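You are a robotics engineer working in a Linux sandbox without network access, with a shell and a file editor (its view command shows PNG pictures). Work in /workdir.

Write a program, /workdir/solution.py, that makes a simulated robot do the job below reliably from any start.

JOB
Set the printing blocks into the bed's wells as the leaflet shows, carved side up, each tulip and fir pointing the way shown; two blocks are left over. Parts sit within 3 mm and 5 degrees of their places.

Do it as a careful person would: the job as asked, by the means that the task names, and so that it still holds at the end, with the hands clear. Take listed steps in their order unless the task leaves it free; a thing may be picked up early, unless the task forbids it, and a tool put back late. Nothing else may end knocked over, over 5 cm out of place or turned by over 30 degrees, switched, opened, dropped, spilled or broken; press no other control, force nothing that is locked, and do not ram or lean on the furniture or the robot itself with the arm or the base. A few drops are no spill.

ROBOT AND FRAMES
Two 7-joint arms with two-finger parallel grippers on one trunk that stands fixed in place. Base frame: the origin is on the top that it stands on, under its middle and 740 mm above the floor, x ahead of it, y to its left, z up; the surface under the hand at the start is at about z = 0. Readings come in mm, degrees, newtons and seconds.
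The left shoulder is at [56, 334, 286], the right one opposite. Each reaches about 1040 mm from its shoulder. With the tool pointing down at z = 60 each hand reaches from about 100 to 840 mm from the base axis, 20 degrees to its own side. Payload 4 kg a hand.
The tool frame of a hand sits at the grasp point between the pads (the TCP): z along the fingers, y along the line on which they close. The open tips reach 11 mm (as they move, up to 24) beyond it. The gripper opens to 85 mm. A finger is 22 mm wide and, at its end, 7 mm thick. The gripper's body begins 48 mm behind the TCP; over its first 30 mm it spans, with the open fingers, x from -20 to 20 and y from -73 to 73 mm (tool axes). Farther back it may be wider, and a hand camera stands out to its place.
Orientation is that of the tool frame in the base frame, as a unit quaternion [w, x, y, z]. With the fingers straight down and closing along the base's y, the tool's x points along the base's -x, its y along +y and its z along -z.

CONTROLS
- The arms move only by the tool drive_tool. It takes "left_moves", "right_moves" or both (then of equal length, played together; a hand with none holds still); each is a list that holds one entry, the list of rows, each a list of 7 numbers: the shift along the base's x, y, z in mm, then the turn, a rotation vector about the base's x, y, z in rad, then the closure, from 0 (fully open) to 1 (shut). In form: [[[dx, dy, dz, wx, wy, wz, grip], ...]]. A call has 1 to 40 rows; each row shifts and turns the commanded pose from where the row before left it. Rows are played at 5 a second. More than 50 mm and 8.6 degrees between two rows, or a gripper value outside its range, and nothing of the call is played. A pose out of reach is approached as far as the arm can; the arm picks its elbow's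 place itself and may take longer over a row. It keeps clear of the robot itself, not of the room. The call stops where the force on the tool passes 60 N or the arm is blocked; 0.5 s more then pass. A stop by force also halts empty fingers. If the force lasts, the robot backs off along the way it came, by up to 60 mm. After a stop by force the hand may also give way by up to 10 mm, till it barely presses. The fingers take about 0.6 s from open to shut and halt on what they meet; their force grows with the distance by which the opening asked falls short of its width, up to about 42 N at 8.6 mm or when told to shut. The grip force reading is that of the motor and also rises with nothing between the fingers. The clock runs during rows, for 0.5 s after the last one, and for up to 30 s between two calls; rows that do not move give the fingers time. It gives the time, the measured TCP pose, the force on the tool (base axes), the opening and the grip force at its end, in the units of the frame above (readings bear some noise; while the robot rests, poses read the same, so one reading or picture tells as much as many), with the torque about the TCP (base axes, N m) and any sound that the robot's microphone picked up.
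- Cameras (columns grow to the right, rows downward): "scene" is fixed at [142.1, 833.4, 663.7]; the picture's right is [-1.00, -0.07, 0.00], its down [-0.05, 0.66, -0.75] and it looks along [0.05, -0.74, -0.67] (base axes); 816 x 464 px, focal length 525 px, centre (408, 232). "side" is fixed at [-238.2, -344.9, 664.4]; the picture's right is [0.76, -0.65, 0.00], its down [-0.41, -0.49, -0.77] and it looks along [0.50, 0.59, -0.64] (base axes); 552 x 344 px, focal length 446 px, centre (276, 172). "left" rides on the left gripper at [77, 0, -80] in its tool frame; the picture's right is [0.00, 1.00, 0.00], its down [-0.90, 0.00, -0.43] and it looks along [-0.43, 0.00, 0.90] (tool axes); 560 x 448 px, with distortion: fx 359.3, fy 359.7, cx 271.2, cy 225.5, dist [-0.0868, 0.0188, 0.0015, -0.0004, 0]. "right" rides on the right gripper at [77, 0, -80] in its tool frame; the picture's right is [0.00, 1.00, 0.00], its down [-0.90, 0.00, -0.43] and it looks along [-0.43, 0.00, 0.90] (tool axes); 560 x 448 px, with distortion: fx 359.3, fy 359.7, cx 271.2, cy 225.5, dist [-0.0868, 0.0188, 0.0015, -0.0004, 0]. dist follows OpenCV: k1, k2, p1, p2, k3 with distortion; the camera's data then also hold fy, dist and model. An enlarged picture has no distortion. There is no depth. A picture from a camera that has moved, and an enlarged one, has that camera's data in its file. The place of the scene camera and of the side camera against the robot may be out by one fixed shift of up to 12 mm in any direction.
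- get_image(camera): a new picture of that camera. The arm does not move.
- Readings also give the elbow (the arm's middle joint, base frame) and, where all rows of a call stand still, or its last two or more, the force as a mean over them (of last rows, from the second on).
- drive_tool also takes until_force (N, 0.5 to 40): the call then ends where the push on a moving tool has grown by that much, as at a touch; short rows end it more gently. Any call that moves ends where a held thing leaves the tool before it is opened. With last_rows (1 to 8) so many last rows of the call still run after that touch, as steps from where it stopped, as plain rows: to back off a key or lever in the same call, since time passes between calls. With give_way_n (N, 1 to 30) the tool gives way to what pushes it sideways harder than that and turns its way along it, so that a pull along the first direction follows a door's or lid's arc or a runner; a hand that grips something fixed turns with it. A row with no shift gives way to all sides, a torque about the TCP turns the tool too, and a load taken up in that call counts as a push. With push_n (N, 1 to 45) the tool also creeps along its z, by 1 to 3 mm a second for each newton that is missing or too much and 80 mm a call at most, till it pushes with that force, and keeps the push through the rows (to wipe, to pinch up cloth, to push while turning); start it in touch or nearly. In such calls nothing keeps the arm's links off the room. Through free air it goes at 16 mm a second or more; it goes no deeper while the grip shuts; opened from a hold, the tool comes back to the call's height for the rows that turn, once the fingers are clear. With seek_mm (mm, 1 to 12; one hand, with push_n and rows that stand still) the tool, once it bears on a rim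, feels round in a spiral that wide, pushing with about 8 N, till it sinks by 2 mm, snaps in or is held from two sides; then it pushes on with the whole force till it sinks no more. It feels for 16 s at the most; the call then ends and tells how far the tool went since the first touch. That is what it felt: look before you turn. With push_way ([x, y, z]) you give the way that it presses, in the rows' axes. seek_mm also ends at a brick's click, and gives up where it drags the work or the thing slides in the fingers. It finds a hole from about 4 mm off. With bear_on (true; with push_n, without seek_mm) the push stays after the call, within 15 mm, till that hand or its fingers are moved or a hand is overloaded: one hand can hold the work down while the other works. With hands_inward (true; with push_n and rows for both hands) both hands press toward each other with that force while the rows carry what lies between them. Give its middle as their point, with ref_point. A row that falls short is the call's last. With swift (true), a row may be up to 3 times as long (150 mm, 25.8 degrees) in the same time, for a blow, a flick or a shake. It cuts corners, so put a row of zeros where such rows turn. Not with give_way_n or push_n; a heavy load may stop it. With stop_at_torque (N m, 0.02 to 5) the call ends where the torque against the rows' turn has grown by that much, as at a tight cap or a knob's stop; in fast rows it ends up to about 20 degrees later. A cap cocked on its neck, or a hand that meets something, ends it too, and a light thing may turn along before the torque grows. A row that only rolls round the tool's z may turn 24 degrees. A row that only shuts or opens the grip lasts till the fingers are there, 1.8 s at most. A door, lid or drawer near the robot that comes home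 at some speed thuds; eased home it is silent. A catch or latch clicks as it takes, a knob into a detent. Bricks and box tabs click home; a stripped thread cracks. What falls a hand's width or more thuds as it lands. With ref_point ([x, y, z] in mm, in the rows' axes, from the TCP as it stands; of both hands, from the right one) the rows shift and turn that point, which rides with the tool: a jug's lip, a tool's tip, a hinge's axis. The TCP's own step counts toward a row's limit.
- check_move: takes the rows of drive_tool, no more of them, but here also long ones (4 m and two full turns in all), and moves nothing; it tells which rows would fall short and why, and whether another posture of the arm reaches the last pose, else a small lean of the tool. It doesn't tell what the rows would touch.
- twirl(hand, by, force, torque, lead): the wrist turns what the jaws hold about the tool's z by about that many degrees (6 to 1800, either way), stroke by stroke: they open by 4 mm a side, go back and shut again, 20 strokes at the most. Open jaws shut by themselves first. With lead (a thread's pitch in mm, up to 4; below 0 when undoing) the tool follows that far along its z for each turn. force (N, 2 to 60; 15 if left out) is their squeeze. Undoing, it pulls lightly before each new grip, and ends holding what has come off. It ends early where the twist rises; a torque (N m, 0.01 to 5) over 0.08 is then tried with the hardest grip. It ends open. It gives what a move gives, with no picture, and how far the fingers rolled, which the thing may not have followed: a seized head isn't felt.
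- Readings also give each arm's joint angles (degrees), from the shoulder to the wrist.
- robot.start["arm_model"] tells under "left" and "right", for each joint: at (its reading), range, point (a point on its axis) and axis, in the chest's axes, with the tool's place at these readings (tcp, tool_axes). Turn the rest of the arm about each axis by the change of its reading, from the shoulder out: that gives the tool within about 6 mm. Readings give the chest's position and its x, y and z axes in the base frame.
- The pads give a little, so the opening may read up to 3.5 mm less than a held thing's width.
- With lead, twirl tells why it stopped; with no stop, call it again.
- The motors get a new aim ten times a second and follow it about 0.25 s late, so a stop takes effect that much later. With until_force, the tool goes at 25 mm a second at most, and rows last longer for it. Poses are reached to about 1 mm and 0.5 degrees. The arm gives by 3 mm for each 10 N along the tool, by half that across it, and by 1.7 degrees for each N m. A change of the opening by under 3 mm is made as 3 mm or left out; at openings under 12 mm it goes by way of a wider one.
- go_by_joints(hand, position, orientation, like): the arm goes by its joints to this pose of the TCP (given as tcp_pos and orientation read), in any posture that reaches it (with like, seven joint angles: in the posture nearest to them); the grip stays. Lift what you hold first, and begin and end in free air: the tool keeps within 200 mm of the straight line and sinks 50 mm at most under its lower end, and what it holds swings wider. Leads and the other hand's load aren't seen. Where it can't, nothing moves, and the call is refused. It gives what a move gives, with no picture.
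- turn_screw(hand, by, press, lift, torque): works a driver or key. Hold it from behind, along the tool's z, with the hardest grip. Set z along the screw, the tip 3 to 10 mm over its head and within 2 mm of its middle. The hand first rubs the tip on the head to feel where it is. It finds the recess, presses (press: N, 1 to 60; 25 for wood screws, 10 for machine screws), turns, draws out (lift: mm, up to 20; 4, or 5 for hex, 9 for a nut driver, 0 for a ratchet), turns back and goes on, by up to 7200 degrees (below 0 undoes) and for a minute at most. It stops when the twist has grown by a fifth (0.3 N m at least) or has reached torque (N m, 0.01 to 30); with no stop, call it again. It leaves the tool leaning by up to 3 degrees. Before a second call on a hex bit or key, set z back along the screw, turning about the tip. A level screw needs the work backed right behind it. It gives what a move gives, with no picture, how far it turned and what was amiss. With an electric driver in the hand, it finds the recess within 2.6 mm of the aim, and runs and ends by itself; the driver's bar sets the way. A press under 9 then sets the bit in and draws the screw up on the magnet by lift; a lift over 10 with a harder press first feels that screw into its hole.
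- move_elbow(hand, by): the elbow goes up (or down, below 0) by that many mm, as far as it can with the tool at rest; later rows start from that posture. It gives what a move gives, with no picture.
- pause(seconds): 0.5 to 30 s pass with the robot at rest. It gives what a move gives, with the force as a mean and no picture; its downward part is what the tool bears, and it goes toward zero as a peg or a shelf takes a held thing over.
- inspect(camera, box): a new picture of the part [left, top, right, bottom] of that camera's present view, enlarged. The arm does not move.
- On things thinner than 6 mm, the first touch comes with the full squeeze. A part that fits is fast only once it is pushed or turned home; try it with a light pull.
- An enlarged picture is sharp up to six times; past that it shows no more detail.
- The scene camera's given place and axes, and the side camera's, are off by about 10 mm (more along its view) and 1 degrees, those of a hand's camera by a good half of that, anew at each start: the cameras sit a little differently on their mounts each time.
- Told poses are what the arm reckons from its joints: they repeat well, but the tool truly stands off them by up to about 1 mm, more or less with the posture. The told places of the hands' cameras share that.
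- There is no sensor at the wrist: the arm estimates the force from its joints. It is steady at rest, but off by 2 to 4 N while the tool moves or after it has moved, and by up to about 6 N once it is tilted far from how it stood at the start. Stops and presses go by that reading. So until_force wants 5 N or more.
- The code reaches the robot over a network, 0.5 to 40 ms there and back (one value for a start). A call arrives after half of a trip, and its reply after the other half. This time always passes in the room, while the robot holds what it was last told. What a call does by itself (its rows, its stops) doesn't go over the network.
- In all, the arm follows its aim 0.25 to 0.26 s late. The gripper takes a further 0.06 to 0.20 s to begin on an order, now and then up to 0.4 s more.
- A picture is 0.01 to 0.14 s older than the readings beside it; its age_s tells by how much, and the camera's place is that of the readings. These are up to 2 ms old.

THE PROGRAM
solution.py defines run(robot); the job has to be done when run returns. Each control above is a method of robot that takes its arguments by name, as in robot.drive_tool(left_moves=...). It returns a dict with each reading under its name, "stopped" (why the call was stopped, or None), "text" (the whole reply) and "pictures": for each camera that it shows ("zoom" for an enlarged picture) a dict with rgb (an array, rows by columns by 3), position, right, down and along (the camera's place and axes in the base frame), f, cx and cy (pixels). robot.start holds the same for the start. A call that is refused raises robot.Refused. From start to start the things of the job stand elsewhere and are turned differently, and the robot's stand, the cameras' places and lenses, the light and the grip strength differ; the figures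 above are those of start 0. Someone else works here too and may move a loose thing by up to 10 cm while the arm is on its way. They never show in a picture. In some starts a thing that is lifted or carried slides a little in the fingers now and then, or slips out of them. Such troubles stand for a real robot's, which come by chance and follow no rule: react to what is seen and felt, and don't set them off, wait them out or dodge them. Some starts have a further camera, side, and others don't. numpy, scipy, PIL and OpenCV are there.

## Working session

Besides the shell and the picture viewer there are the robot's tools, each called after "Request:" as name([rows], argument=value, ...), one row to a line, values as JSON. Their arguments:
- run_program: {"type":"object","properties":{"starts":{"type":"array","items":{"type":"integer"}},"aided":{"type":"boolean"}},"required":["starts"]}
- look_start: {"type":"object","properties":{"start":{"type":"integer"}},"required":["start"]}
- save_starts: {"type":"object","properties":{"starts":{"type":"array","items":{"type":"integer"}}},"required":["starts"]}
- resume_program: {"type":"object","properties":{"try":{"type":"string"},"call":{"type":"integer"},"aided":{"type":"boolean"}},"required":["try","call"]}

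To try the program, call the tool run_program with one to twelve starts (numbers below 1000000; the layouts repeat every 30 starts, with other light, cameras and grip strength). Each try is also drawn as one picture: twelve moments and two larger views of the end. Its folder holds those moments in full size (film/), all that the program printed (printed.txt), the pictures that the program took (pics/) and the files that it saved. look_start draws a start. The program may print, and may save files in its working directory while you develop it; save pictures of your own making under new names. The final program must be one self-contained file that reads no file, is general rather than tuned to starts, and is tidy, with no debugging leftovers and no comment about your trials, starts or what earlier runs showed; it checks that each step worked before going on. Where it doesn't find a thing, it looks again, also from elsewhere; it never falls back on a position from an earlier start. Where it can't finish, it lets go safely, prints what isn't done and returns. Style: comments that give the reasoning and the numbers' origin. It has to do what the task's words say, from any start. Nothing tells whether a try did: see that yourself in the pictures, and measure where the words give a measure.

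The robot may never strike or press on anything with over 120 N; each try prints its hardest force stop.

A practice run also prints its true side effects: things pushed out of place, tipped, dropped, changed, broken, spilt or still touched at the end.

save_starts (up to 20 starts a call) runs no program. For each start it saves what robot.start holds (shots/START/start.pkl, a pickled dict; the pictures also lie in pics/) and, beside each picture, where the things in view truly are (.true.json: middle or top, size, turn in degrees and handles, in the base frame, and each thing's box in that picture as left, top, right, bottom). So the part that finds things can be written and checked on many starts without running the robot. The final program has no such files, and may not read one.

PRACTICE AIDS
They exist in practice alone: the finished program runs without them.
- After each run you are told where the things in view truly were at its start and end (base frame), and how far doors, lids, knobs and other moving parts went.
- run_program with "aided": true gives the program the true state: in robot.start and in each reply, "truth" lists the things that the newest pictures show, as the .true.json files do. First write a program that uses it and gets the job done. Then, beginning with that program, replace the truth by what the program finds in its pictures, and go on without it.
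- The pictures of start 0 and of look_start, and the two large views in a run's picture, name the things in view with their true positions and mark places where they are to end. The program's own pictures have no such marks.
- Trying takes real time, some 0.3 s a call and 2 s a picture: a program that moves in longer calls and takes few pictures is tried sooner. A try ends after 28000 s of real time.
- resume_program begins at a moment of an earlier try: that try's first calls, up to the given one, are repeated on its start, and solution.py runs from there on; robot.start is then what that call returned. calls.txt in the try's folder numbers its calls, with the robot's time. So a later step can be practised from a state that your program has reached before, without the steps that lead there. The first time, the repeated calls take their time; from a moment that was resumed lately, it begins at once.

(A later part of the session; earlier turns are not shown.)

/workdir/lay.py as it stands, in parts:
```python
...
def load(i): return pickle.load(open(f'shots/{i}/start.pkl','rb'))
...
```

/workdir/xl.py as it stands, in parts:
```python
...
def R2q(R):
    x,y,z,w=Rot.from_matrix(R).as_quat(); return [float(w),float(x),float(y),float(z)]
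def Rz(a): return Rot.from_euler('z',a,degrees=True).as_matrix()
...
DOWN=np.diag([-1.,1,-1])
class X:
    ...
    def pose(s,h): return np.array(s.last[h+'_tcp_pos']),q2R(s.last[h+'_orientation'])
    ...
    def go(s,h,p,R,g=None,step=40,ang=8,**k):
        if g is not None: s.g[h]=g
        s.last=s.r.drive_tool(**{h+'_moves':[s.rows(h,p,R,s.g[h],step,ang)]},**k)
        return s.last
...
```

Request:
run_program(starts=[0])

```text
start 0: the program ran to its end; ended at 52 s after 62 calls; force stops 0; side effects: none; picture: runs/004_start0/film.png
truly, at the start (base frame, mm): tulip block middle [224.0, -76.0, 13.0], turned 42.0 degrees; rosette block middle [360.0, -36.0, 13.0], turned 12.0 degrees; tulip block middle [394.0, 324.0, 13.0], turned 80.0 degrees; fir block middle [151.0, -103.0, 13.0], turned -85.0 degrees; fir block middle [368.0, -147.0, 13.0], turned 96.0 degrees; rosette block middle [292.0, -28.0, 13.0], turned -15.0 degrees; rosette block middle [183.0, 353.0, 13.0], turned 53.0 degrees; tulip block middle [262.0, -154.0, 13.0], turned -175.0 degrees; tulip block middle [73.0, 422.0, 13.0], turned 4.0 degrees; fir block middle [151.0, -14.0, 13.0], turned 5.0 degrees; rosette block middle [413.0, 396.0, 13.0], turned 124.0 degrees; fir block middle [282.0, 479.0, 13.0], turned -31.0 degrees; leaflet middle [561.0, 45.0, 133.0], turned -100.0 degrees; lozenge block middle [297.0, 330.0, 13.0], turned 95.0 degrees; lozenge block middle [297.0, 402.0, 13.0], turned 91.0 degrees
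truly, at the end (base frame, mm): tulip block middle [224.0, -76.0, 13.0], turned 42.0 degrees; rosette block middle [360.0, -36.0, 13.0], turned 12.0 degrees; tulip block middle [394.0, 324.0, 13.0], turned 80.0 degrees; fir block middle [151.0, -103.0, 13.0], turned -85.0 degrees; fir block middle [368.0, -147.0, 13.0], turned 96.0 degrees; rosette block middle [292.0, -28.0, 13.0], turned -15.0 degrees; rosette block middle [183.0, 353.0, 13.0], turned 53.0 degrees; tulip block middle [262.0, -154.0, 13.0], turned -175.0 degrees; tulip block middle [73.0, 422.0, 13.0], turned 4.0 degrees; fir block middle [151.0, -14.0, 13.0], turned 5.0 degrees; rosette block middle [413.0, 396.0, 13.0], turned 124.0 degrees; fir block middle [282.0, 479.0, 13.0], turned -31.0 degrees; leaflet middle [561.0, 45.0, 133.0], turned -100.0 degrees; lozenge block middle [297.0, 402.0, 13.0], turned 91.0 degrees; lozenge block middle [297.0, 330.0, 13.0], turned 95.0 degrees; linen cop middle [700.0, 670.0, 75.0], turned 40.0 degrees
n reach', 'every row is in reach': '', 'pictures': {}}
[80, 0, 15] {'stopped': None, 'text': "right hand would fall short: row 2 (row 2: the arm would meet the robot's body; short by 123.0 mm and 0.0 degrees; no clear posture reaches the last pose from here; it does with the tool turned by [0.0, 15.0, 0.0] degrees about the base axes)", 'right hand would fall short': "row 2 (row 2: the arm would meet the robot's body; short by 123.0 mm and 0.0 degrees; no clear posture reaches the last pose from here; it does with the tool turned by [0.0, 15.0, 0.0] degrees about the base axes)", 'pictures': {}}
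[0, -95, 15] {'stopped': None, 'text': "right hand would fall short: row 2 (row 2: the arm would meet the robot's body; short by 52.0 mm and 0.0 degrees; no clear posture reaches the last pose from here)", 'right hand would fall short': "row 2 (row 2: the arm would meet the robot's body; short by 52.0 mm and 0.0 degrees; no clear posture reaches the last pose from here)", 'pictures': {}}
[-99, -55, 15] {'stopped': None, 'text': "right hand would fall short: row 1, 2 (row 1: the arm would meet the robot's body; short by 120.0 mm and 0.0 degrees; another posture of the arm reaches the last pose)", 'right hand would fall short': "row 1, 2 (row 1: the arm would meet the robot's body; short by 120.0 mm and 0.0 degrees; another posture of the arm reaches the last pose)", 'pictures': {}}
[150, -250, 15] {'stopped': None, 'text': "right hand would fall short: row 2 (row 2: the arm would meet the robot's body; short by 185.0 mm and 0.0 degrees; no clear posture reaches the last pose from here; it does with the tool turned by [-30.0, 0.0, 0.0] degrees about the base axes)", 'right hand would fall short': "row 2 (row 2: the arm would meet the robot's body; short by 185.0 mm and 0.0 degrees; no clear posture reaches the last pose from here; it does with the tool turned by [-30.0, 0.0, 0.0] degrees about the base axes)", 'pictures': {}}
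[183, 353, 15] {'stopped': None, 'text': 'right hand would fall short: row 1, 2 (row 1: the arm would meet the other arm; short by 78.0 mm and 0.0 degrees; no clear posture reaches the last pose from here; it does with the tool turned by [21.0, 21.0, 0.0] degrees about the base axes)', 'right hand would fall short': 'row 1, 2 (row 1: the arm would meet the other arm; short by 78.0 mm and 0.0 degrees; no clear posture reaches the last pose from here; it does with the tool turned by [21.0, 21.0, 0.0] degrees about the base axes)', 'pictures': {}}
```

```bash
cd /workdir; ls . runs/004_start0; head -c 1500 runs/004_start0/printed.txt; cat > show.py <<'E'
import pickle,cv2,numpy as np,sys
def grid(ims,n,size=None,out='v/a.png',rgb=True):
    if size is None: size=(max(i.shape[1] for i in ims),max(i.shape[0] for i in ims))
    o=[]
    for i in ims:
        if i.ndim==2: i=np.dstack([i]*3)
        s=min(size[0]/i.shape[1],size[1]/i.shape[0])
        if abs(s-1)>1e-3: i=cv2.resize(i,None,fx=s,fy=s,interpolation=cv2.INTER_AREA if s<1 else cv2.INTER_CUBIC)
        c=np.zeros((size[1],size[0],3),np.uint8); i=i[:size[1],:size[0]]; c[:i.shape[0],:i.shape[1]]=i; o.append(c)
    while len(o)%n: o.append(o[0]*0)
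    im=np.vstack([np.hstack(o[k:k+n]) for k in range(0,len(o),n)])
    cv2.imwrite(out,im[:,:,::-1] if rgb else im)
E
python3 -c "
from show import *
L=pickle.load(open('runs/004_start0/log.pkl','rb'))
P=lambda t:[list(r['pictures'].values())[0]['rgb'] for k,r in L if k in t]
grid([P(['leafz'])[0][::-1,::-1]]+P(['bed']),3)
grid(P(['tulipz','rosz','firz'])+P(['tulipoz','rosoz','firoz'])+P(['tulipo','roso','firo']),3,out='v/b.png')
"
```

```text
.:
lay.py
pics
rect.py
runs
sheet.py
shots
solution.py
start0
v
xl.py

runs/004_start0:
calls.txt
film
film.png
log.pkl
pics
printed.txt
solution.py
0 [330, 145, 200] None [328.9, 145.3, 199.8] [62.6, 36.7, 4.1, 74.5, -2.6, 68.7, 121.3]
0 [310, 145, 130] None [310.3, 144.9, 129.4] [64.6, 40.1, 4.3, 82.3, -3.3, 57.7, 120.7]
45 [300, 145, 200] None [300.2, 145.1, 200.4] [58.9, 35.5, -7.3, 77.2, 4.7, 67.7, 158.2]
90 [290, 160, 200] None [290.6, 160.2, 200.2] [36.5, 49.8, -60.7, 73.8, 42.8, 79.8, 175.1]
-45 [300, 145, 200] None [300.5, 144.8, 199.5] [46.8, 38.4, -29.3, 76.9, 19.1, 69.3, 57.6]
-90 [290, 130, 200] None [289.8, 130.3, 200.7] [52.1, 34.3, -18.7, 81.0, 11.2, 66.4, 17.5]
-135 [280, 130, 200] None [279.8, 130.3, 200.1] [59.7, 32.7, -7.8, 82.2, 4.8, 65.4, -23.3]
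0 [370, 145, 200] None [370.3, 145.4, 200.1] [33.4, 56.9, -45.0, 50.0, 18.2, 92.4, 114.5]
[151, -14, 15] {'stopped': None, 'text': 'every row is in reach', 'every row is in reach': '', 'pictures': {}}
[80, 0, 15] {'stopped': None, 'text': "right hand would fall short: row 2 (row 2: the arm would meet the robot's body; short by 123.0 mm and 0.0 degrees; no clear posture reaches the last pose from here; it does with the tool turned by [0.0, 15.0, 0.0] degrees about the base axes)", 'right hand would fall short': "row 2 (row 2: the arm would meet the robot's body; short by 123.0 mm and 0.0 degrees; no clear posture reaches the last pose from here; it does with the tool turned by [0.0, 15.0, 0.0] degrees about the base axes)", 'pictures': {}}
[0, -95, 15] {'stopped': None, 'text': "right hand would fall short: row 2 (row 2: the arm would meet the robot's body; sh
```

View /workdir/v/a.png

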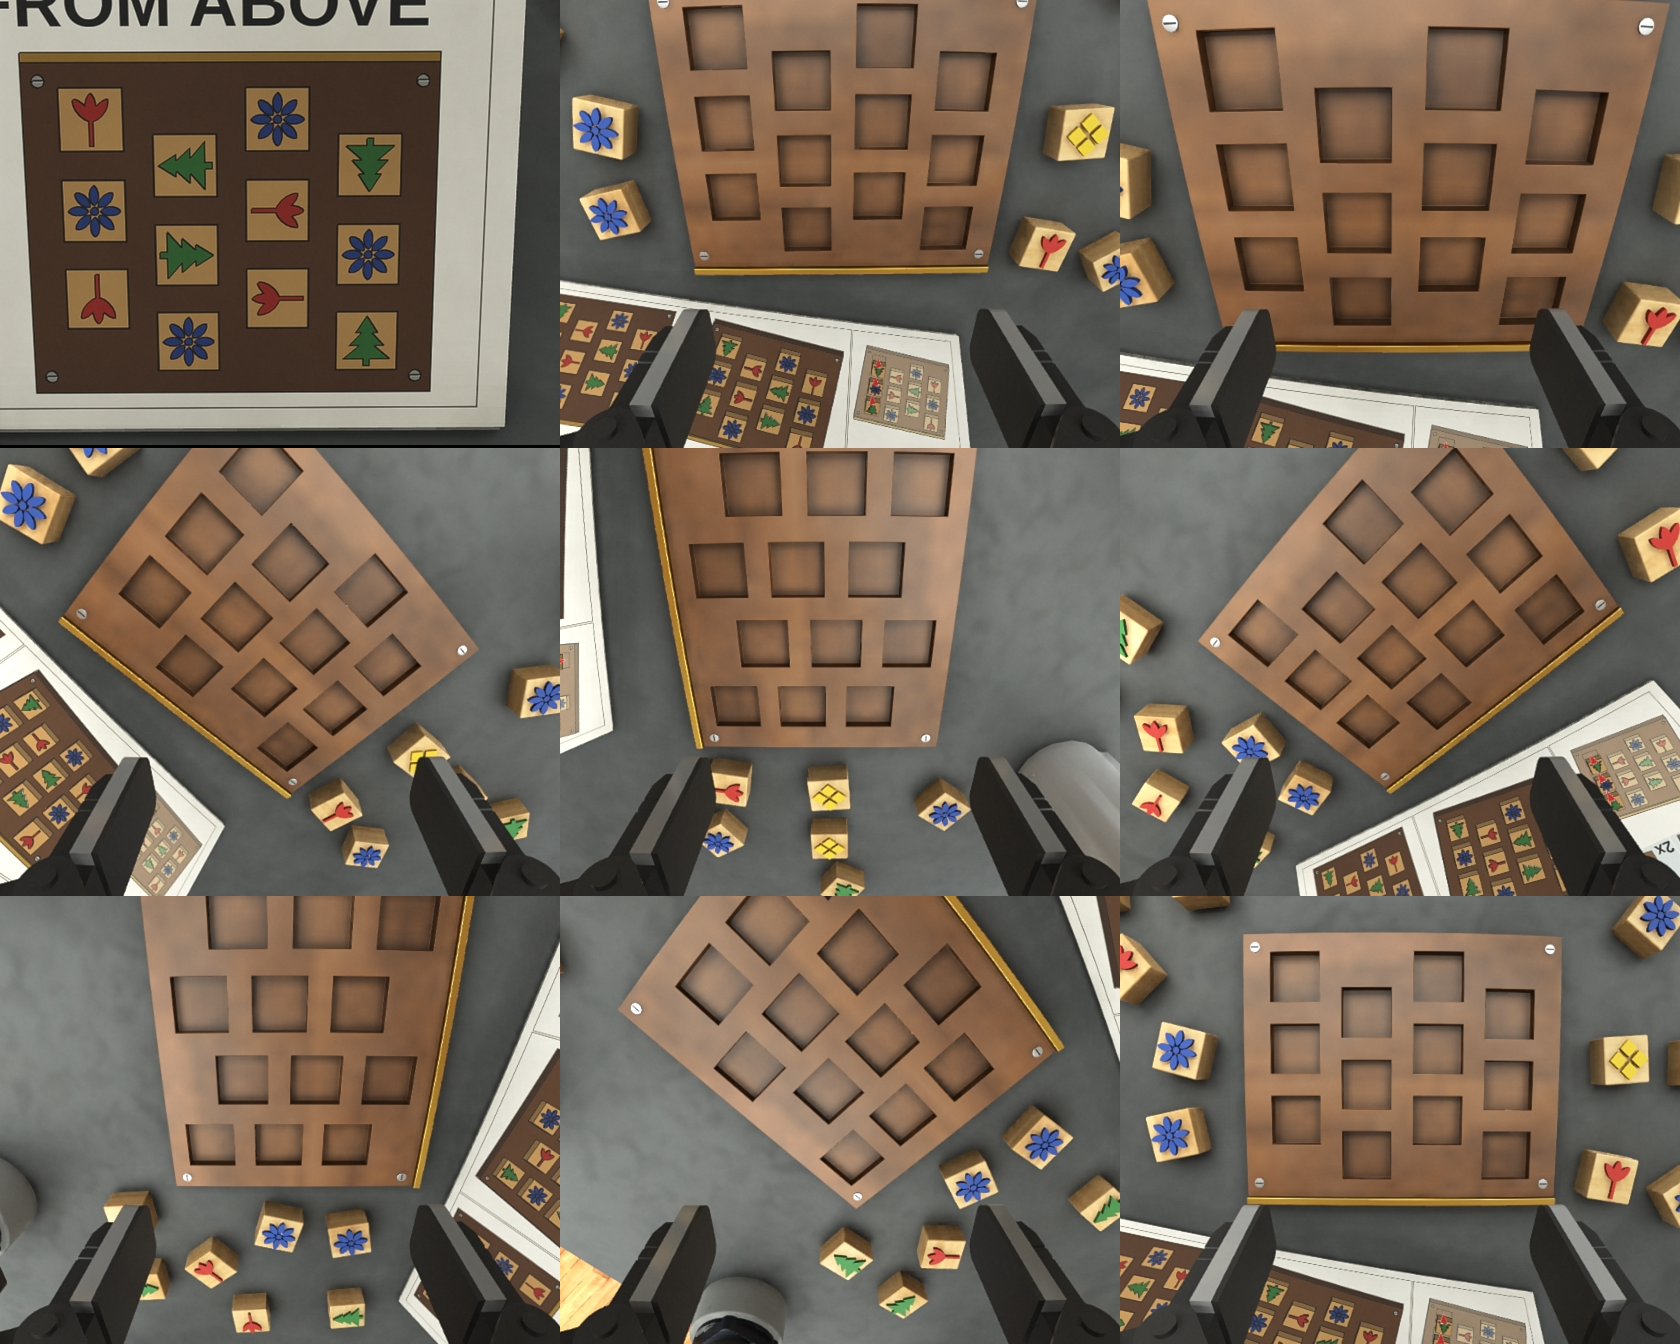

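View /workdir/v/b.png

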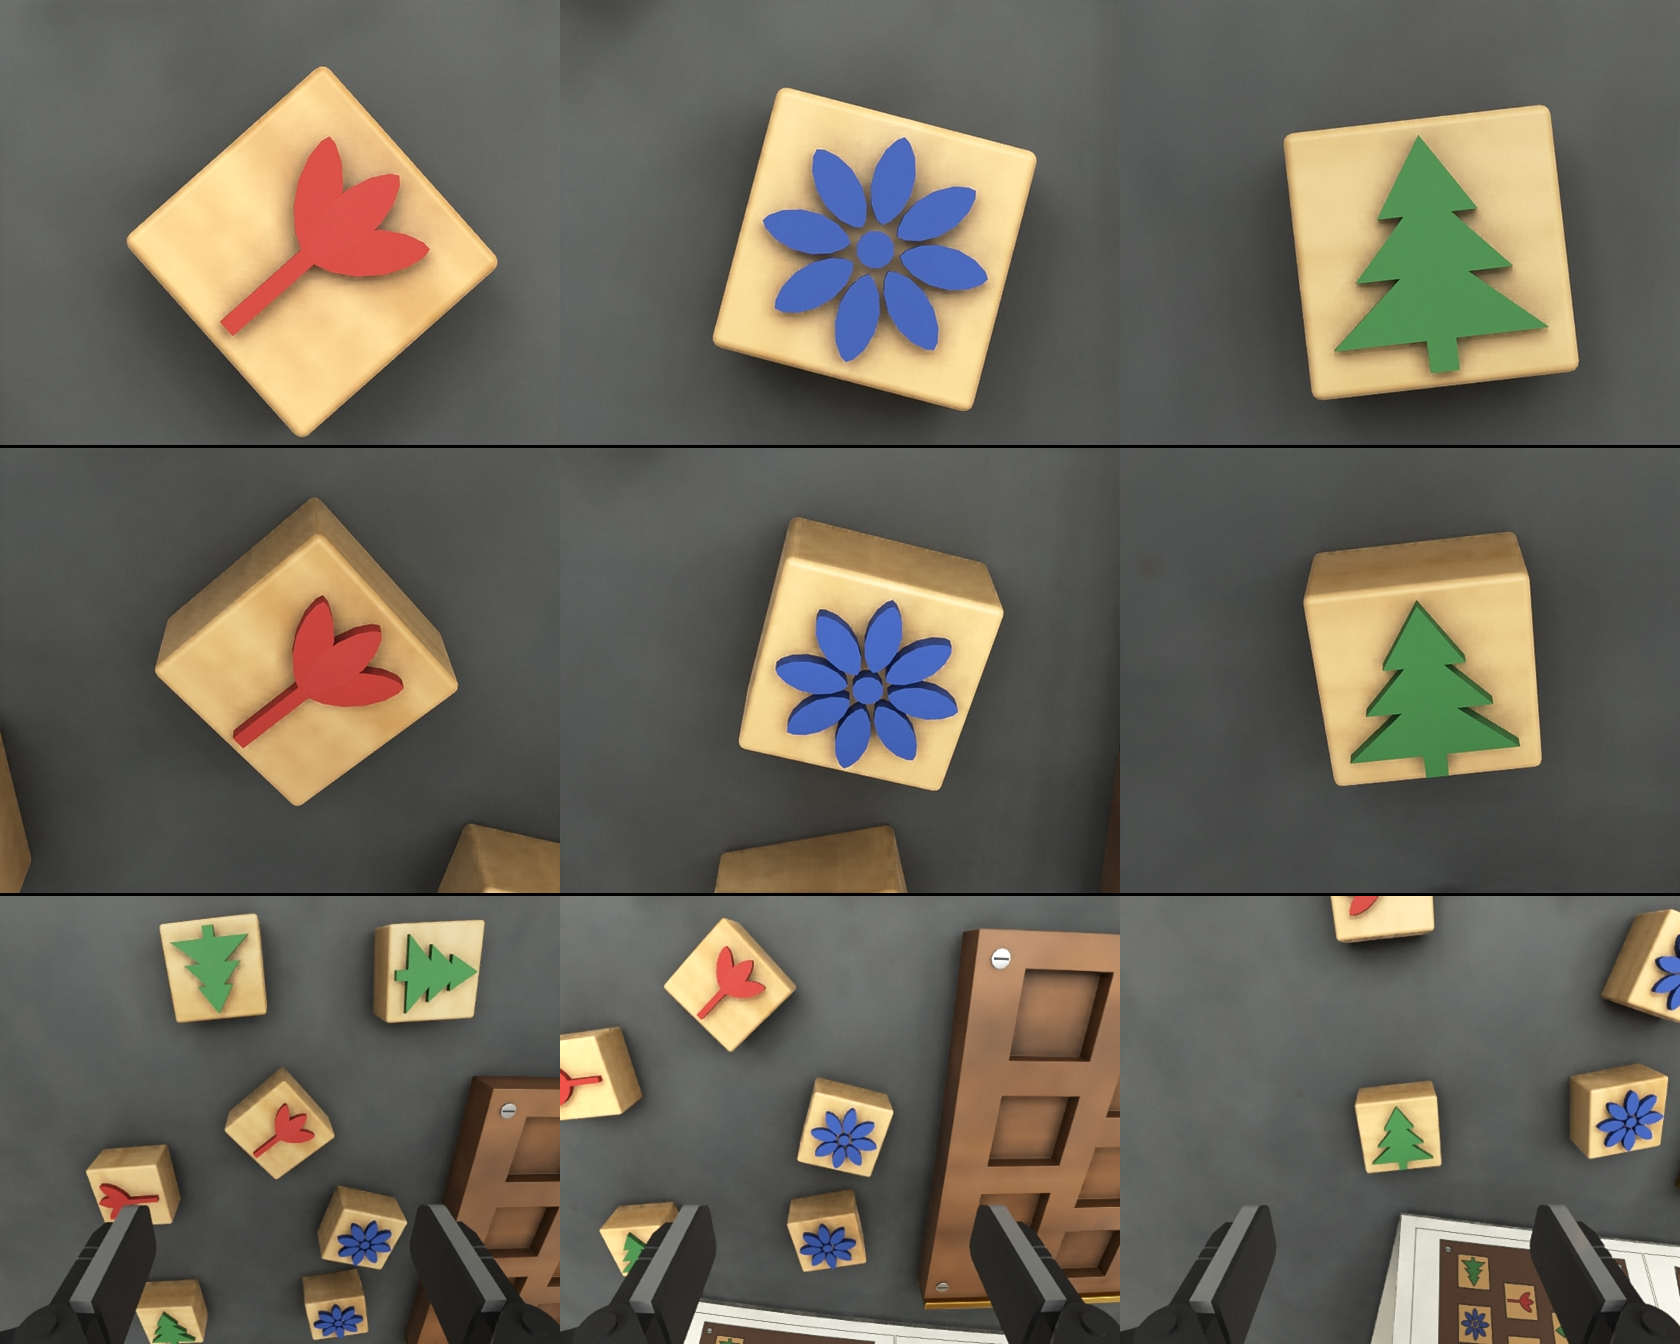

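```bash
cd /workdir; cat > m1.py <<'E'
import pickle,cv2,numpy as np
from xl import *
from show import grid
from scipy.optimize import least_squares
from scipy.ndimage import map_coordinates
L=pickle.load(open('runs/004_start0/log.pkl','rb'))
def cam(r):
    c=list(r['pictures'].values())[0]
    R=np.array([c['right'],c['down'],c['along']]).T
    u,_,v=np.linalg.svd(R); return c,u@v,np.array(c['position'])
def project(r,m,P):
    c,R,p=cam(r)
    p=p+R@m[:3]; R=R@Rot.from_rotvec(np.radians(m[3:6])).as_matrix()
    d=(P-p)@R; x=d[...,0]/d[...,2]; y=d[...,1]/d[...,2]
    if 'dist' in c:
        k1,k2,p1,p2,k3=c['dist'];r2=x*x+y*y;s=1+k1*r2+k2*r2*r2
        x,y=x*s+2*p1*x*y+p2*(r2+2*x*x),y*s+p1*(r2+2*y*y)+2*p2*x*y
    return np.stack([c['cx']+c['f']*x,c['cy']+c.get('fy',c['f'])*y],-1)
def ortho(r,m,c,z,half,res,yaw=0):
    u,v=np.meshgrid(np.arange(-half,half+1e-6,res),np.arange(-half,half+1e-6,res))
    P=np.stack([-v,-u,0*u],-1)@Rz(yaw).T+[c[0],c[1],z]
    q=project(r,m,P).astype('f4')
    return cv2.remap(cam(r)[0]['rgb'],q[...,0],q[...,1],cv2.INTER_CUBIC)
V=[r for k,r in L if k=='bed']
if __name__=='__main__':
    print([k for k in V[0]], V[0]['text'])
    ims=[ortho(r,np.zeros(6),(300,150),18,150,.5) for r in (V[-1],V[3])]
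    for im in ims: im[::100,:,1]=255; im[:,::100,1]=255
    grid(ims,2)
E
python3 m1.py
```

```text
['stopped', 'text', 'taken', 'pictures'] taken
```

View /workdir/v/a.png

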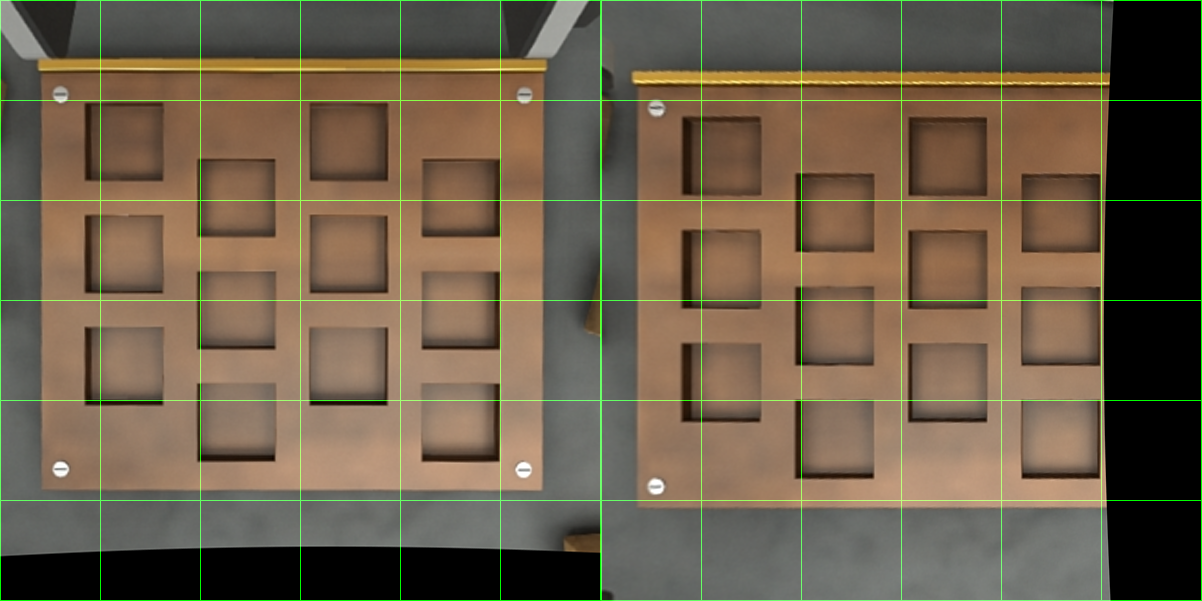

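```bash
cd /workdir; cat > m2.py <<'E'
from m1 import *
def model(g):
    # g: well half, pitch x, pitch y
    P=[];N=[]
    for c in range(4):
        for k in range(3):
            o=np.array([(1.25-k-0.5*(c%2))*g[1],(1.5-c)*g[2],0])
            for n in ((1,0,0),(-1,0,0),(0,1,0),(0,-1,0)):
                n=np.array(n,float);t=np.array([-n[1],n[0],0])
                for s in (-13,-6.5,0,6.5,13): P.append(o+n*g[0]+t*s);N.append(n)
    return np.array(P),np.array(N)
def world(b,g):
    P,N=model(g);R=Rz(b[3]);return P@R.T+b[:3],N@R.T
def edges(r,m,b,g,W):
    P,N=world(b,g); T=np.cross([0,0,1],N)
    im=cv2.GaussianBlur(np.log(cam(r)[0]['rgb'].astype('f4').mean(2)+15),(0,0),0.7)
    q=project(r,m,P); t=project(r,m,P+T)-q; n=np.stack([-t[:,1],t[:,0]],1); n/=np.linalg.norm(n,axis=1)[:,None]
    n*=np.sign(((project(r,m,P+N)-q)*n).sum(1))[:,None]
    s=np.arange(-W-.5,W+.51,.25)
    pr=0
    for o in (-2,-1,0,1,2):
        Q=q[:,None]+o*t[:,None]+s[None,:,None]*n[:,None]
        pr=pr+map_coordinates(im,[Q[...,1],Q[...,0]],order=3,cval=np.nan,prefilter=False)/5
    d=pr[:,4:]-pr[:,:-4]; s=s[2:-2]; ok=np.isfinite(d).all(1); d=np.nan_to_num(d)
    k=d.argmax(1); ok&=(k>0)&(k<len(s)-1)&(d.max(1)>0.03); k=k.clip(1,len(s)-2); i=np.arange(len(k))
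    o=s[k]+.25*.5*(d[i,k-1]-d[i,k+1])/(d[i,k-1]-2*d[i,k]+d[i,k+1]-1e-9)
    return ok,q+o[:,None]*n,n
m=np.zeros(6);g=np.array([19.5,56,56.]);b=np.array([306,153,18,0.])
for it,W in enumerate((9,8,6,4,3,2,2)):
    Ed=[edges(r,m,b,g,W) for r in V]
    def f(x):
        P,N=world(x[6:10],x[10:13])
        return np.concatenate([((project(r,x[:6],P)-q)*n).sum(1)[ok] for r,(ok,q,n) in zip(V,Ed)]+[x[:3]/5,x[3:6]/.6,(x[10:13]-[19.5,56,56])*(30 if it<3 else .01)])
    s=least_squares(f,np.r_[m,b,g],loss='cauchy',f_scale=W/5)
    m,b,g=s.x[:6],s.x[6:10],s.x[10:]
    print(W,m.round(2),b.round(2),g.round(3),np.median(abs(s.fun)).round(3),len(s.fun))
print(np.sqrt(np.diag(np.linalg.inv(s.jac.T@s.jac))).round(3)*.3)
for r,(ok,q,n) in zip(V,Ed):
    f=lambda x:((project(r,m,world(np.r_[x[:2],b[2],x[2]],g)[0])-q)*n).sum(1)[ok]
    s=least_squares(f,b[[0,1,3]],loss='cauchy',f_scale=.4);print((s.x-b[[0,1,3]]).round(2),np.median(abs(s.fun)).round(3))
np.save('m.npy',np.r_[m,b])
ims=[ortho(r,m,b,b[2],150,.33,b[3]) for r in (V[-1],V[3])]
for im in ims: im[::int(50/.33+.5),:,1]=255; im[:,::int(50/.33+.5),1]=255
grid(ims,2)
E
python3 m2.py
```

```text
9 [-2.7  -3.32 -0.42  0.17 -0.27  0.43] [305.1  150.12  18.69  -0.51] [19.518 55.998 55.999] 0.165 1663
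8 [-2.62 -3.34 -0.38  0.17 -0.29  0.46] [305.12 150.16  18.63  -0.55] [19.525 55.997 55.996] 0.16 1846
6 [-2.62 -3.34 -0.38  0.17 -0.29  0.46] [305.13 150.15  18.63  -0.55] [19.525 55.997 55.997] 0.158 1848
4 [-2.63 -3.31 -0.39  0.17 -0.29  0.46] [305.14 150.15  18.64  -0.55] [19.528 55.993 55.999] 0.155 1854
3 [-2.64 -3.29 -0.37  0.17 -0.29  0.46] [305.14 150.15  18.65  -0.55] [19.524 55.985 55.993] 0.152 1857
2 [-2.65 -3.25 -0.34  0.18 -0.28  0.47] [305.16 150.15  18.66  -0.55] [19.517 55.973 55.984] 0.144 1869
2 [-2.65 -3.25 -0.34  0.18 -0.28  0.47] [305.16 150.15  18.67  -0.55] [19.517 55.972 55.984] 0.145 1869
[0.087  0.0897 0.1596 0.0159 0.024  0.0447 0.0141 0.0156 0.0864 0.0489
 0.0132 0.0342 0.033 ]
[ 0.04 -0.07  0.01] 0.085
[-0.   -0.05  0.  ] 0.116
[ 0.06 -0.11 -0.01] 0.074
[-0.31  0.33 -0.05] 0.131
[-0.06 -0.01 -0.02] 0.092
[ 0.04  0.11 -0.02] 0.097
[ 0.11 -0.01  0.  ] 0.11
[-0.    0.03  0.02] 0.123
```

```bash
cd /workdir; cat > m3.py <<'E'
from m1 import *
m=np.load('m.npy')[:6]; b=np.load('m.npy')[6:]
D=dict(L)
ims=[]
for nm,c,yaw in (('tulip',[224,-76],132),('ros',[292,-28],75),('fir',[368,-147],186)):
    res=.05
    # body pose from outline at z=22.5
    r=D[nm+'z']
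    im=ortho(r,m,c,22,25,res,yaw).astype(float)
    mask=((im[...,0]-im[...,2]>45)|(im.max(2)-im.min(2)>45)).astype('u1')
    mask=cv2.morphologyEx(mask,cv2.MORPH_CLOSE,np.ones((25,25)))
    ct=max(cv2.findContours(mask,0,1)[0],key=len); (u,v),(w,h),a=cv2.minAreaRect(ct); a=(a+45)%90-45
    c=np.array(c)+(Rz(yaw)@[25-v*res,25-u*res,0])[:2]; yaw-=a
    print(nm,c.round(2),round(yaw,2),w*res,h*res)
    im=ortho(r,m,c,26,20,res,yaw); f=im.astype(float)
    mk={'tulip':f[...,0]-f[...,1]>90,'ros':f[...,2]-f[...,0]>30,'fir':f[...,1]-f[...,0]>18}[nm].astype('u1')
    for ct in cv2.findContours(mk,0,1)[0]:
        if len(ct)<100: continue
        p=cv2.approxPolyDP(ct,2.6 if nm!='fir' else 5,True)[:,0]
        P=np.stack([20-p[:,1]*res,20-p[:,0]*res],1)
        if nm!='ros' or abs(P.mean(0)[1])<2: print(' ',P.round(1).tolist())
    im2=ortho(D[nm+'oz'],m,c,26,20,res,yaw)
    for i in (im,im2): i[::100,:,1]=255; i[:,::100,1]=255
    ims+=[im,im2]
grid(ims[::2]+ims[1::2],3,(500,500))
ims=[ortho(r,m,b,b[2],130,.25,b[3]) for r in (V[-1],V[3])]
for im in ims: im[::40,:,1]=200; im[:,::40,1]=200
grid([i[:330,:400] for i in ims]+[ims[0][-330:,-400:]],3,out='v/b.png')
E
python3 m3.py
```

```text
tulip [223.87 -75.51] 131.16 38.049560546875 38.01427001953125
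  [[15.8, 0.0], [15.0, 1.1], [12.8, 2.3], [8.6, 3.4], [11.2, 6.6], [12.3, 9.1], [12.3, 10.3], [11.0, 10.6], [8.2, 10.1], [4.6, 8.4], [2.1, 6.4], [0.1, 3.7], [-1.1, 1.3], [-15.8, 1.3], [-16.0, 1.1], [-16.0, -1.0], [-15.8, -1.3], [-1.2, -1.4], [-0.9, -1.6], [0.2, -4.0], [2.1, -6.4], [4.8, -8.5], [8.2, -10.2], [11.2, -10.8], [12.3, -10.4], [12.2, -9.0], [11.2, -6.7], [8.6, -3.4], [13.0, -2.4], [15.0, -1.2]]
ros [291.65 -27.27] 74.69 37.94465942382813 37.98705749511719
  [[-3.6, 0.1], [-4.3, 1.1], [-5.9, 2.1], [-8.2, 2.8], [-11.2, 2.8], [-13.6, 2.1], [-15.2, 1.0], [-15.8, 0.2], [-15.9, -0.2], [-15.4, -1.0], [-13.3, -2.2], [-11.1, -2.9], [-8.6, -2.9], [-5.6, -2.0], [-4.1, -0.9]]
  [[2.6, 0.1], [2.2, 1.4], [1.6, 2.1], [-0.1, 2.6], [-1.4, 2.2], [-2.2, 1.4], [-2.6, -0.2], [-2.2, -1.4], [-1.3, -2.3], [0.3, -2.6], [1.3, -2.3], [2.1, -1.6], [2.4, -1.0]]
  [[16.0, 0.1], [15.3, 1.0], [13.5, 2.1], [11.3, 2.8], [8.4, 2.8], [5.8, 2.1], [4.4, 1.1], [3.6, -0.1], [4.4, -1.1], [5.7, -2.0], [9.0, -2.9], [11.2, -2.9], [13.8, -2.1], [15.3, -1.1], [15.9, -0.2]]
fir [ 368.1  -146.54] 186.0 37.9 37.9
  [[16.2, 0.1], [5.7, 6.8], [5.4, 6.4], [5.3, 3.8], [5.0, 3.8], [-2.9, 10.8], [-3.2, 5.4], [-3.5, 5.3], [-12.0, 14.7], [-12.1, 2.2], [-16.4, 2.0], [-16.5, -1.8], [-12.1, -2.2], [-11.8, -14.6], [-3.5, -5.2], [-3.1, -5.4], [-3.1, -10.5], [-2.8, -10.7], [5.0, -3.7], [5.4, -4.0], [5.5, -6.9]]
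```

View /workdir/v/a.png

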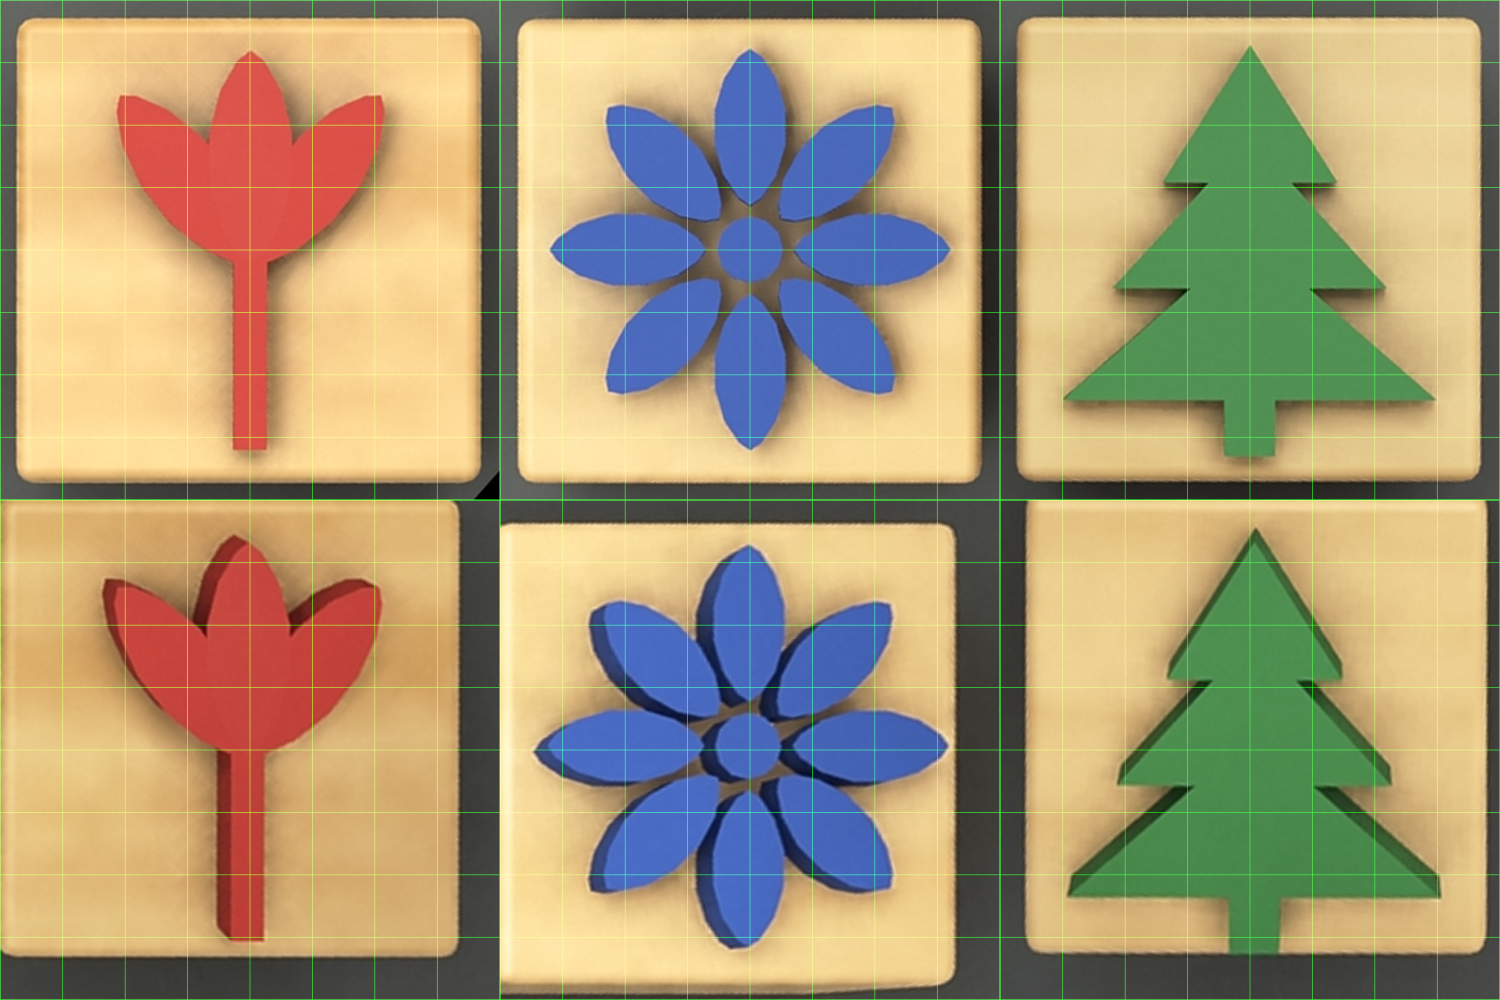

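View /workdir/v/b.png

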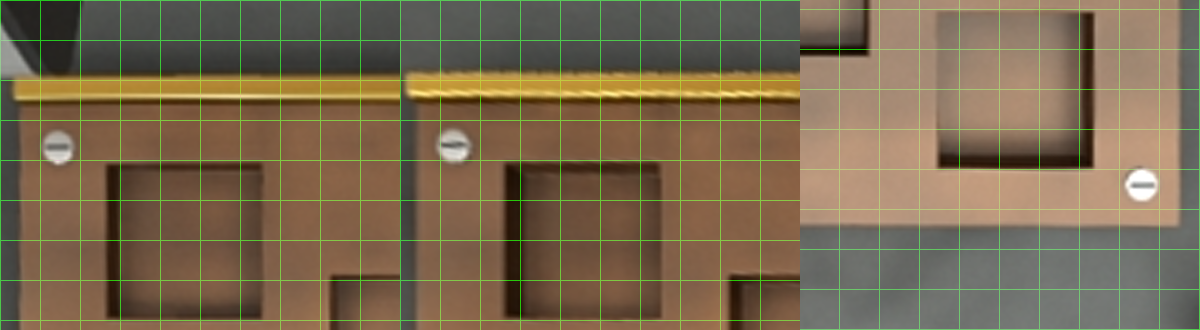

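```bash
cd /workdir; cat xl.py > solution.py; cat >> solution.py <<'E'
import time
def run(robot):
    x=X(robot); log=[]
    def keep(tag,r): log.append((tag,r)); return r
    def st(t,r,h='right'):
        x.last=r; p,R=x.pose(h)
        print(t,r['clock'],r['stopped'],r[h+'_tcp_pos'],r[h+'_orientation'],r[h+'_ft_force'],r[h+'_gripper_width'],r[h+'_gripper_force'],r[h+'_joint angles'])
    def look(h,eye,at,up=(0,0,1)):
        a=np.array(at,float)-eye; a/=np.linalg.norm(a); r=np.cross(a,-np.array(up,float)); r/=np.linalg.norm(r); d=np.cross(a,r)
        Rc=np.array([r,d,a]).T; M=np.array([[0,1,0],[-.9026,0,-.4305],[-.4305,0,.9026]]).T
        R=Rc@M.T; return np.array(eye)-R@[77,0,-80],R
    h='right'
    st('a',x.go(h,[330,-60,200],DOWN))
    for d in ([0,0,0],[0,0,0],[.3,0,0],[.3,0,0],[.3,0,0],[-.3,0,0],[-.3,0,0],[-.3,0,0],[0,.5,0],[0,-.5,0],[0,0,-30],[0,0,0],[0,0,30],[0,0,0]):
        st(d,robot.drive_tool(right_moves=[[d+[0,0,0,0]]]))
    for g in (.2,.4,.45,.5,.55,.47,.8,1,0):
        st(g,robot.drive_tool(right_moves=[[[0,0,0,0,0,0,g]]]))
    t=time.time()
    for k in range(10): robot.check_move(right_moves=[[[0,0,-100,0,0,0,0]]])
    print('check',time.time()-t)
    r=robot.go_by_joints(hand=h,position=[300,-100,250],orientation=R2q(Rz(150)@DOWN),like=[40,20,0,90,0,70,-90]); st('j',r); print(r['text'])
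    st('p',robot.pause(seconds=1))
    r=robot.go_by_joints(hand=h,position=[350,-100,200],orientation=R2q(DOWN),like=[40,20,0,90,0,70,130]); st('j',r)
    st('p',robot.drive_tool(right_moves=[[[0,0,0,0,0,0,0]]]))
    # the left hand looks at the right one
    x.g['right']=0.47
    st('a',x.go(h,[330,-100,150],DOWN))
    p,R=look('left',np.array([330,330,290.]),[330,-100,290])
    r=robot.go_by_joints(hand='left',position=list(map(float,p)),orientation=R2q(R)); st('l',r,'left')
    keep('hand',robot.get_image(camera='left')); keep('st',x.last)
    st('a',x.go(h,[330,-100,150],Rz(-90)@DOWN,g=0))
    keep('hand',robot.get_image(camera='left')); keep('st',x.last)
    st('a',x.go(h,[400,-300,300],DOWN,g=0))
    for eye,at in (([300,130,200],[0,0,110]),([30,170,330],[0,0,80]),([350,100,400],[0,0,550])):
        p,R=look('left',np.array(eye,float),at)
        try:
            r=robot.go_by_joints(hand='left',position=list(map(float,p)),orientation=R2q(R)); st('l',r,'left')
            keep('mast',robot.get_image(camera='left'))
        except robot.Refused as e: print('refused',e)
    pickle.dump(log,open('log.pkl','wb'))
E
```

```text
(no output)
```

Request:
run_program(starts=[0])

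```text
start 0: the program ran to its end; ended at 75 s after 50 calls; force stops 0; side effects: none; picture: runs/005_start0/film.png
truly, at the start (base frame, mm): tulip block middle [224.0, -76.0, 13.0], turned 42.0 degrees; rosette block middle [360.0, -36.0, 13.0], turned 12.0 degrees; tulip block middle [394.0, 324.0, 13.0], turned 80.0 degrees; fir block middle [151.0, -103.0, 13.0], turned -85.0 degrees; fir block middle [368.0, -147.0, 13.0], turned 96.0 degrees; rosette block middle [292.0, -28.0, 13.0], turned -15.0 degrees; rosette block middle [183.0, 353.0, 13.0], turned 53.0 degrees; tulip block middle [262.0, -154.0, 13.0], turned -175.0 degrees; tulip block middle [73.0, 422.0, 13.0], turned 4.0 degrees; fir block middle [151.0, -14.0, 13.0], turned 5.0 degrees; rosette block middle [413.0, 396.0, 13.0], turned 124.0 degrees; fir block middle [282.0, 479.0, 13.0], turned -31.0 degrees; leaflet middle [561.0, 45.0, 133.0], turned -100.0 degrees; lozenge block middle [297.0, 330.0, 13.0], turned 95.0 degrees; lozenge block middle [297.0, 402.0, 13.0], turned 91.0 degrees
truly, at the end (base frame, mm): tulip block middle [224.0, -76.0, 13.0], turned 42.0 degrees; rosette block middle [360.0, -36.0, 13.0], turned 12.0 degrees; tulip block middle [394.0, 324.0, 13.0], turned 80.0 degrees; fir block middle [151.0, -103.0, 13.0], turned -85.0 degrees; fir block middle [368.0, -147.0, 13.0], turned 96.0 degrees; rosette block middle [292.0, -28.0, 13.0], turned -15.0 degrees; rosette block middle [183.0, 353.0, 13.0], turned 53.0 degrees; tulip block middle [262.0, -154.0, 13.0], turned -175.0 degrees; tulip block middle [73.0, 422.0, 13.0], turned 4.0 degrees; fir block middle [151.0, -14.0, 13.0], turned 5.0 degrees; rosette block middle [413.0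, 396.0, 13.0], turned 124.0 degrees; fir block middle [282.0, 479.0, 13.0], turned -31.0 degrees; sample ledger middle [660.0, -408.0, 30.0], turned -94.0 degrees; sample ledger middle [660.0, -415.0, 10.0], turned -94.0 degrees; leaflet middle [561.0, 45.0, 133.0], turned -100.0 degrees
, 107.6, -0.7, 55.5, 136.0]
1 19.6 None [330.1, -60.1, 200.4] [0.0, 0.0, 1.0, -0.001] [0.4, -0.2, 0.8] 0.0 31.5 [46.7, 17.0, 2.3, 107.6, -0.7, 55.5, 136.0]
0 21.0 None [330.1, -60.1, 200.3] [0.0, 0.0, 1.0, -0.001] [0.3, -0.3, 0.7] 84.8 0.0 [46.7, 17.0, 2.3, 107.6, -0.7, 55.5, 136.0]
check 1.1419756412506104
j 32.6 None [299.8, -99.6, 249.5] [-0.003, 0.966, -0.257, 0.001] [0.2, 0.4, -0.1] 84.8 0.1 [28.4, 7.9, -17.2, 109.8, 2.6, 62.4, -76.3]
clock: 32.6
left_tcp_pos: [444.8, 312.9, 282.4]
left_orientation: [0.001, -0.002, 1.0, -0.001]
left_ft_force: [-0.2, -0.1, 0.1]
left_moment: [0.02, -0.02, -0.05]
left_gripper_width: 85.2
left_gripper_force: 0.1
left_joint angles: [-47.4, 29.3, -75.3, 95.9, 29.0, 77.5, 147.2]
left_elbow: [188.0, 484.1, 656.0]
right_tcp_pos: [299.8, -99.6, 249.5]
right_orientation: [-0.003, 0.966, -0.257, 0.001]
right_ft_force: [0.2, 0.4, -0.1]
right_moment: [0.07, -0.04, -0.08]
right_gripper_width: 84.8
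right_gripper_force: 0.1
right_joint angles: [28.4, 7.9, -17.2, 109.8, 2.6, 62.4, -76.3]
right_elbow: [111.9, -309.0, 703.1]
chest position: [-0.1, -0.2, 285.8]
chest axes: [[1.0, 0.0, 0.0], [0.0, 1.0, 0.0], [0.0, 0.0, 1.0]]
p 34.2 None [299.8, -99.6, 249.5] [-0.003, 0.966, -0.257, 0.001] [0.6, 0.5, -0.3] 84.8 0.1 [28.4, 7.9, -17.2, 109.8, 2.6, 62.4, -76.3]
j 45.5 None [350.3, -100.3, 200.0] [-0.001, 0.002, 1.0, 0.0] [-1.2, 0.0, -0.6] 84.8 0.0 [25.0, 16.7, -16.6, 109.0, 5.6, 55.1, 135.7]
p 46.3 None [350.2, -100.3, 200.1] [-0.001, 0.002, 1.0, 0.0] [-1.0, 0.0, -0.5] 84.8 0.0 [25.0, 16.7, -16.6, 109.0, 5.6, 55.1, 135.7]
a 47.2 None [329.9, -100.1, 149.8] [-0.001, -0.003, 1.0, 0.0] [0.2, 0.2, 0.9] 44.8 0.0 [27.1, 19.9, -16.7, 116.4, 7.9, 44.8, 131.8]
l 57.0 None [329.9, 225.0, 325.2] [0.376, 0.599, 0.598, -0.377] [0.1, 0.5, -2.0] 85.2 0.0 [-34.3, 15.2, -1.7, 122.6, -48.9, 90.2, -34.7]
a 60.0 None [329.9, -99.6, 149.8] [0.0, 0.709, 0.705, -0.001] [0.9, -0.2, 0.6] 84.8 0.0 [43.8, 18.7, 4.5, 116.9, -2.1, 44.5, 51.7]
a 63.0 None [399.3, -300.0, 300.5] [0.003, -0.002, 1.0, 0.003] [0.1, 0.4, 0.0] 84.8 0.1 [7.4, 5.2, 3.2, 102.4, -0.7, 72.0, 176.3]
l 65.3 None [198.2, 85.5, 205.5] [0.086, 0.89, 0.184, -0.407] [-1.0, 0.3, -2.0] 85.2 0.0 [2.4, 31.0, -28.4, 114.8, -25.7, 70.9, -38.7]
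l 69.7 None [14.5, 82.4, 263.1] [0.053, 0.765, 0.639, -0.059] [-0.2, 1.8, 0.0] 85.2 0.0 [-5.7, -44.4, -49.9, 124.6, -40.6, 84.3, -112.5]
l 75.1 None [268.9, 77.2, 472.4] [0.096, 0.718, 0.1, -0.682] [-2.1, -0.9, -2.7] 85.2 0.2 [-14.8, 59.6, -78.0, 77.7, -28.1, 105.2, -85.1]
```

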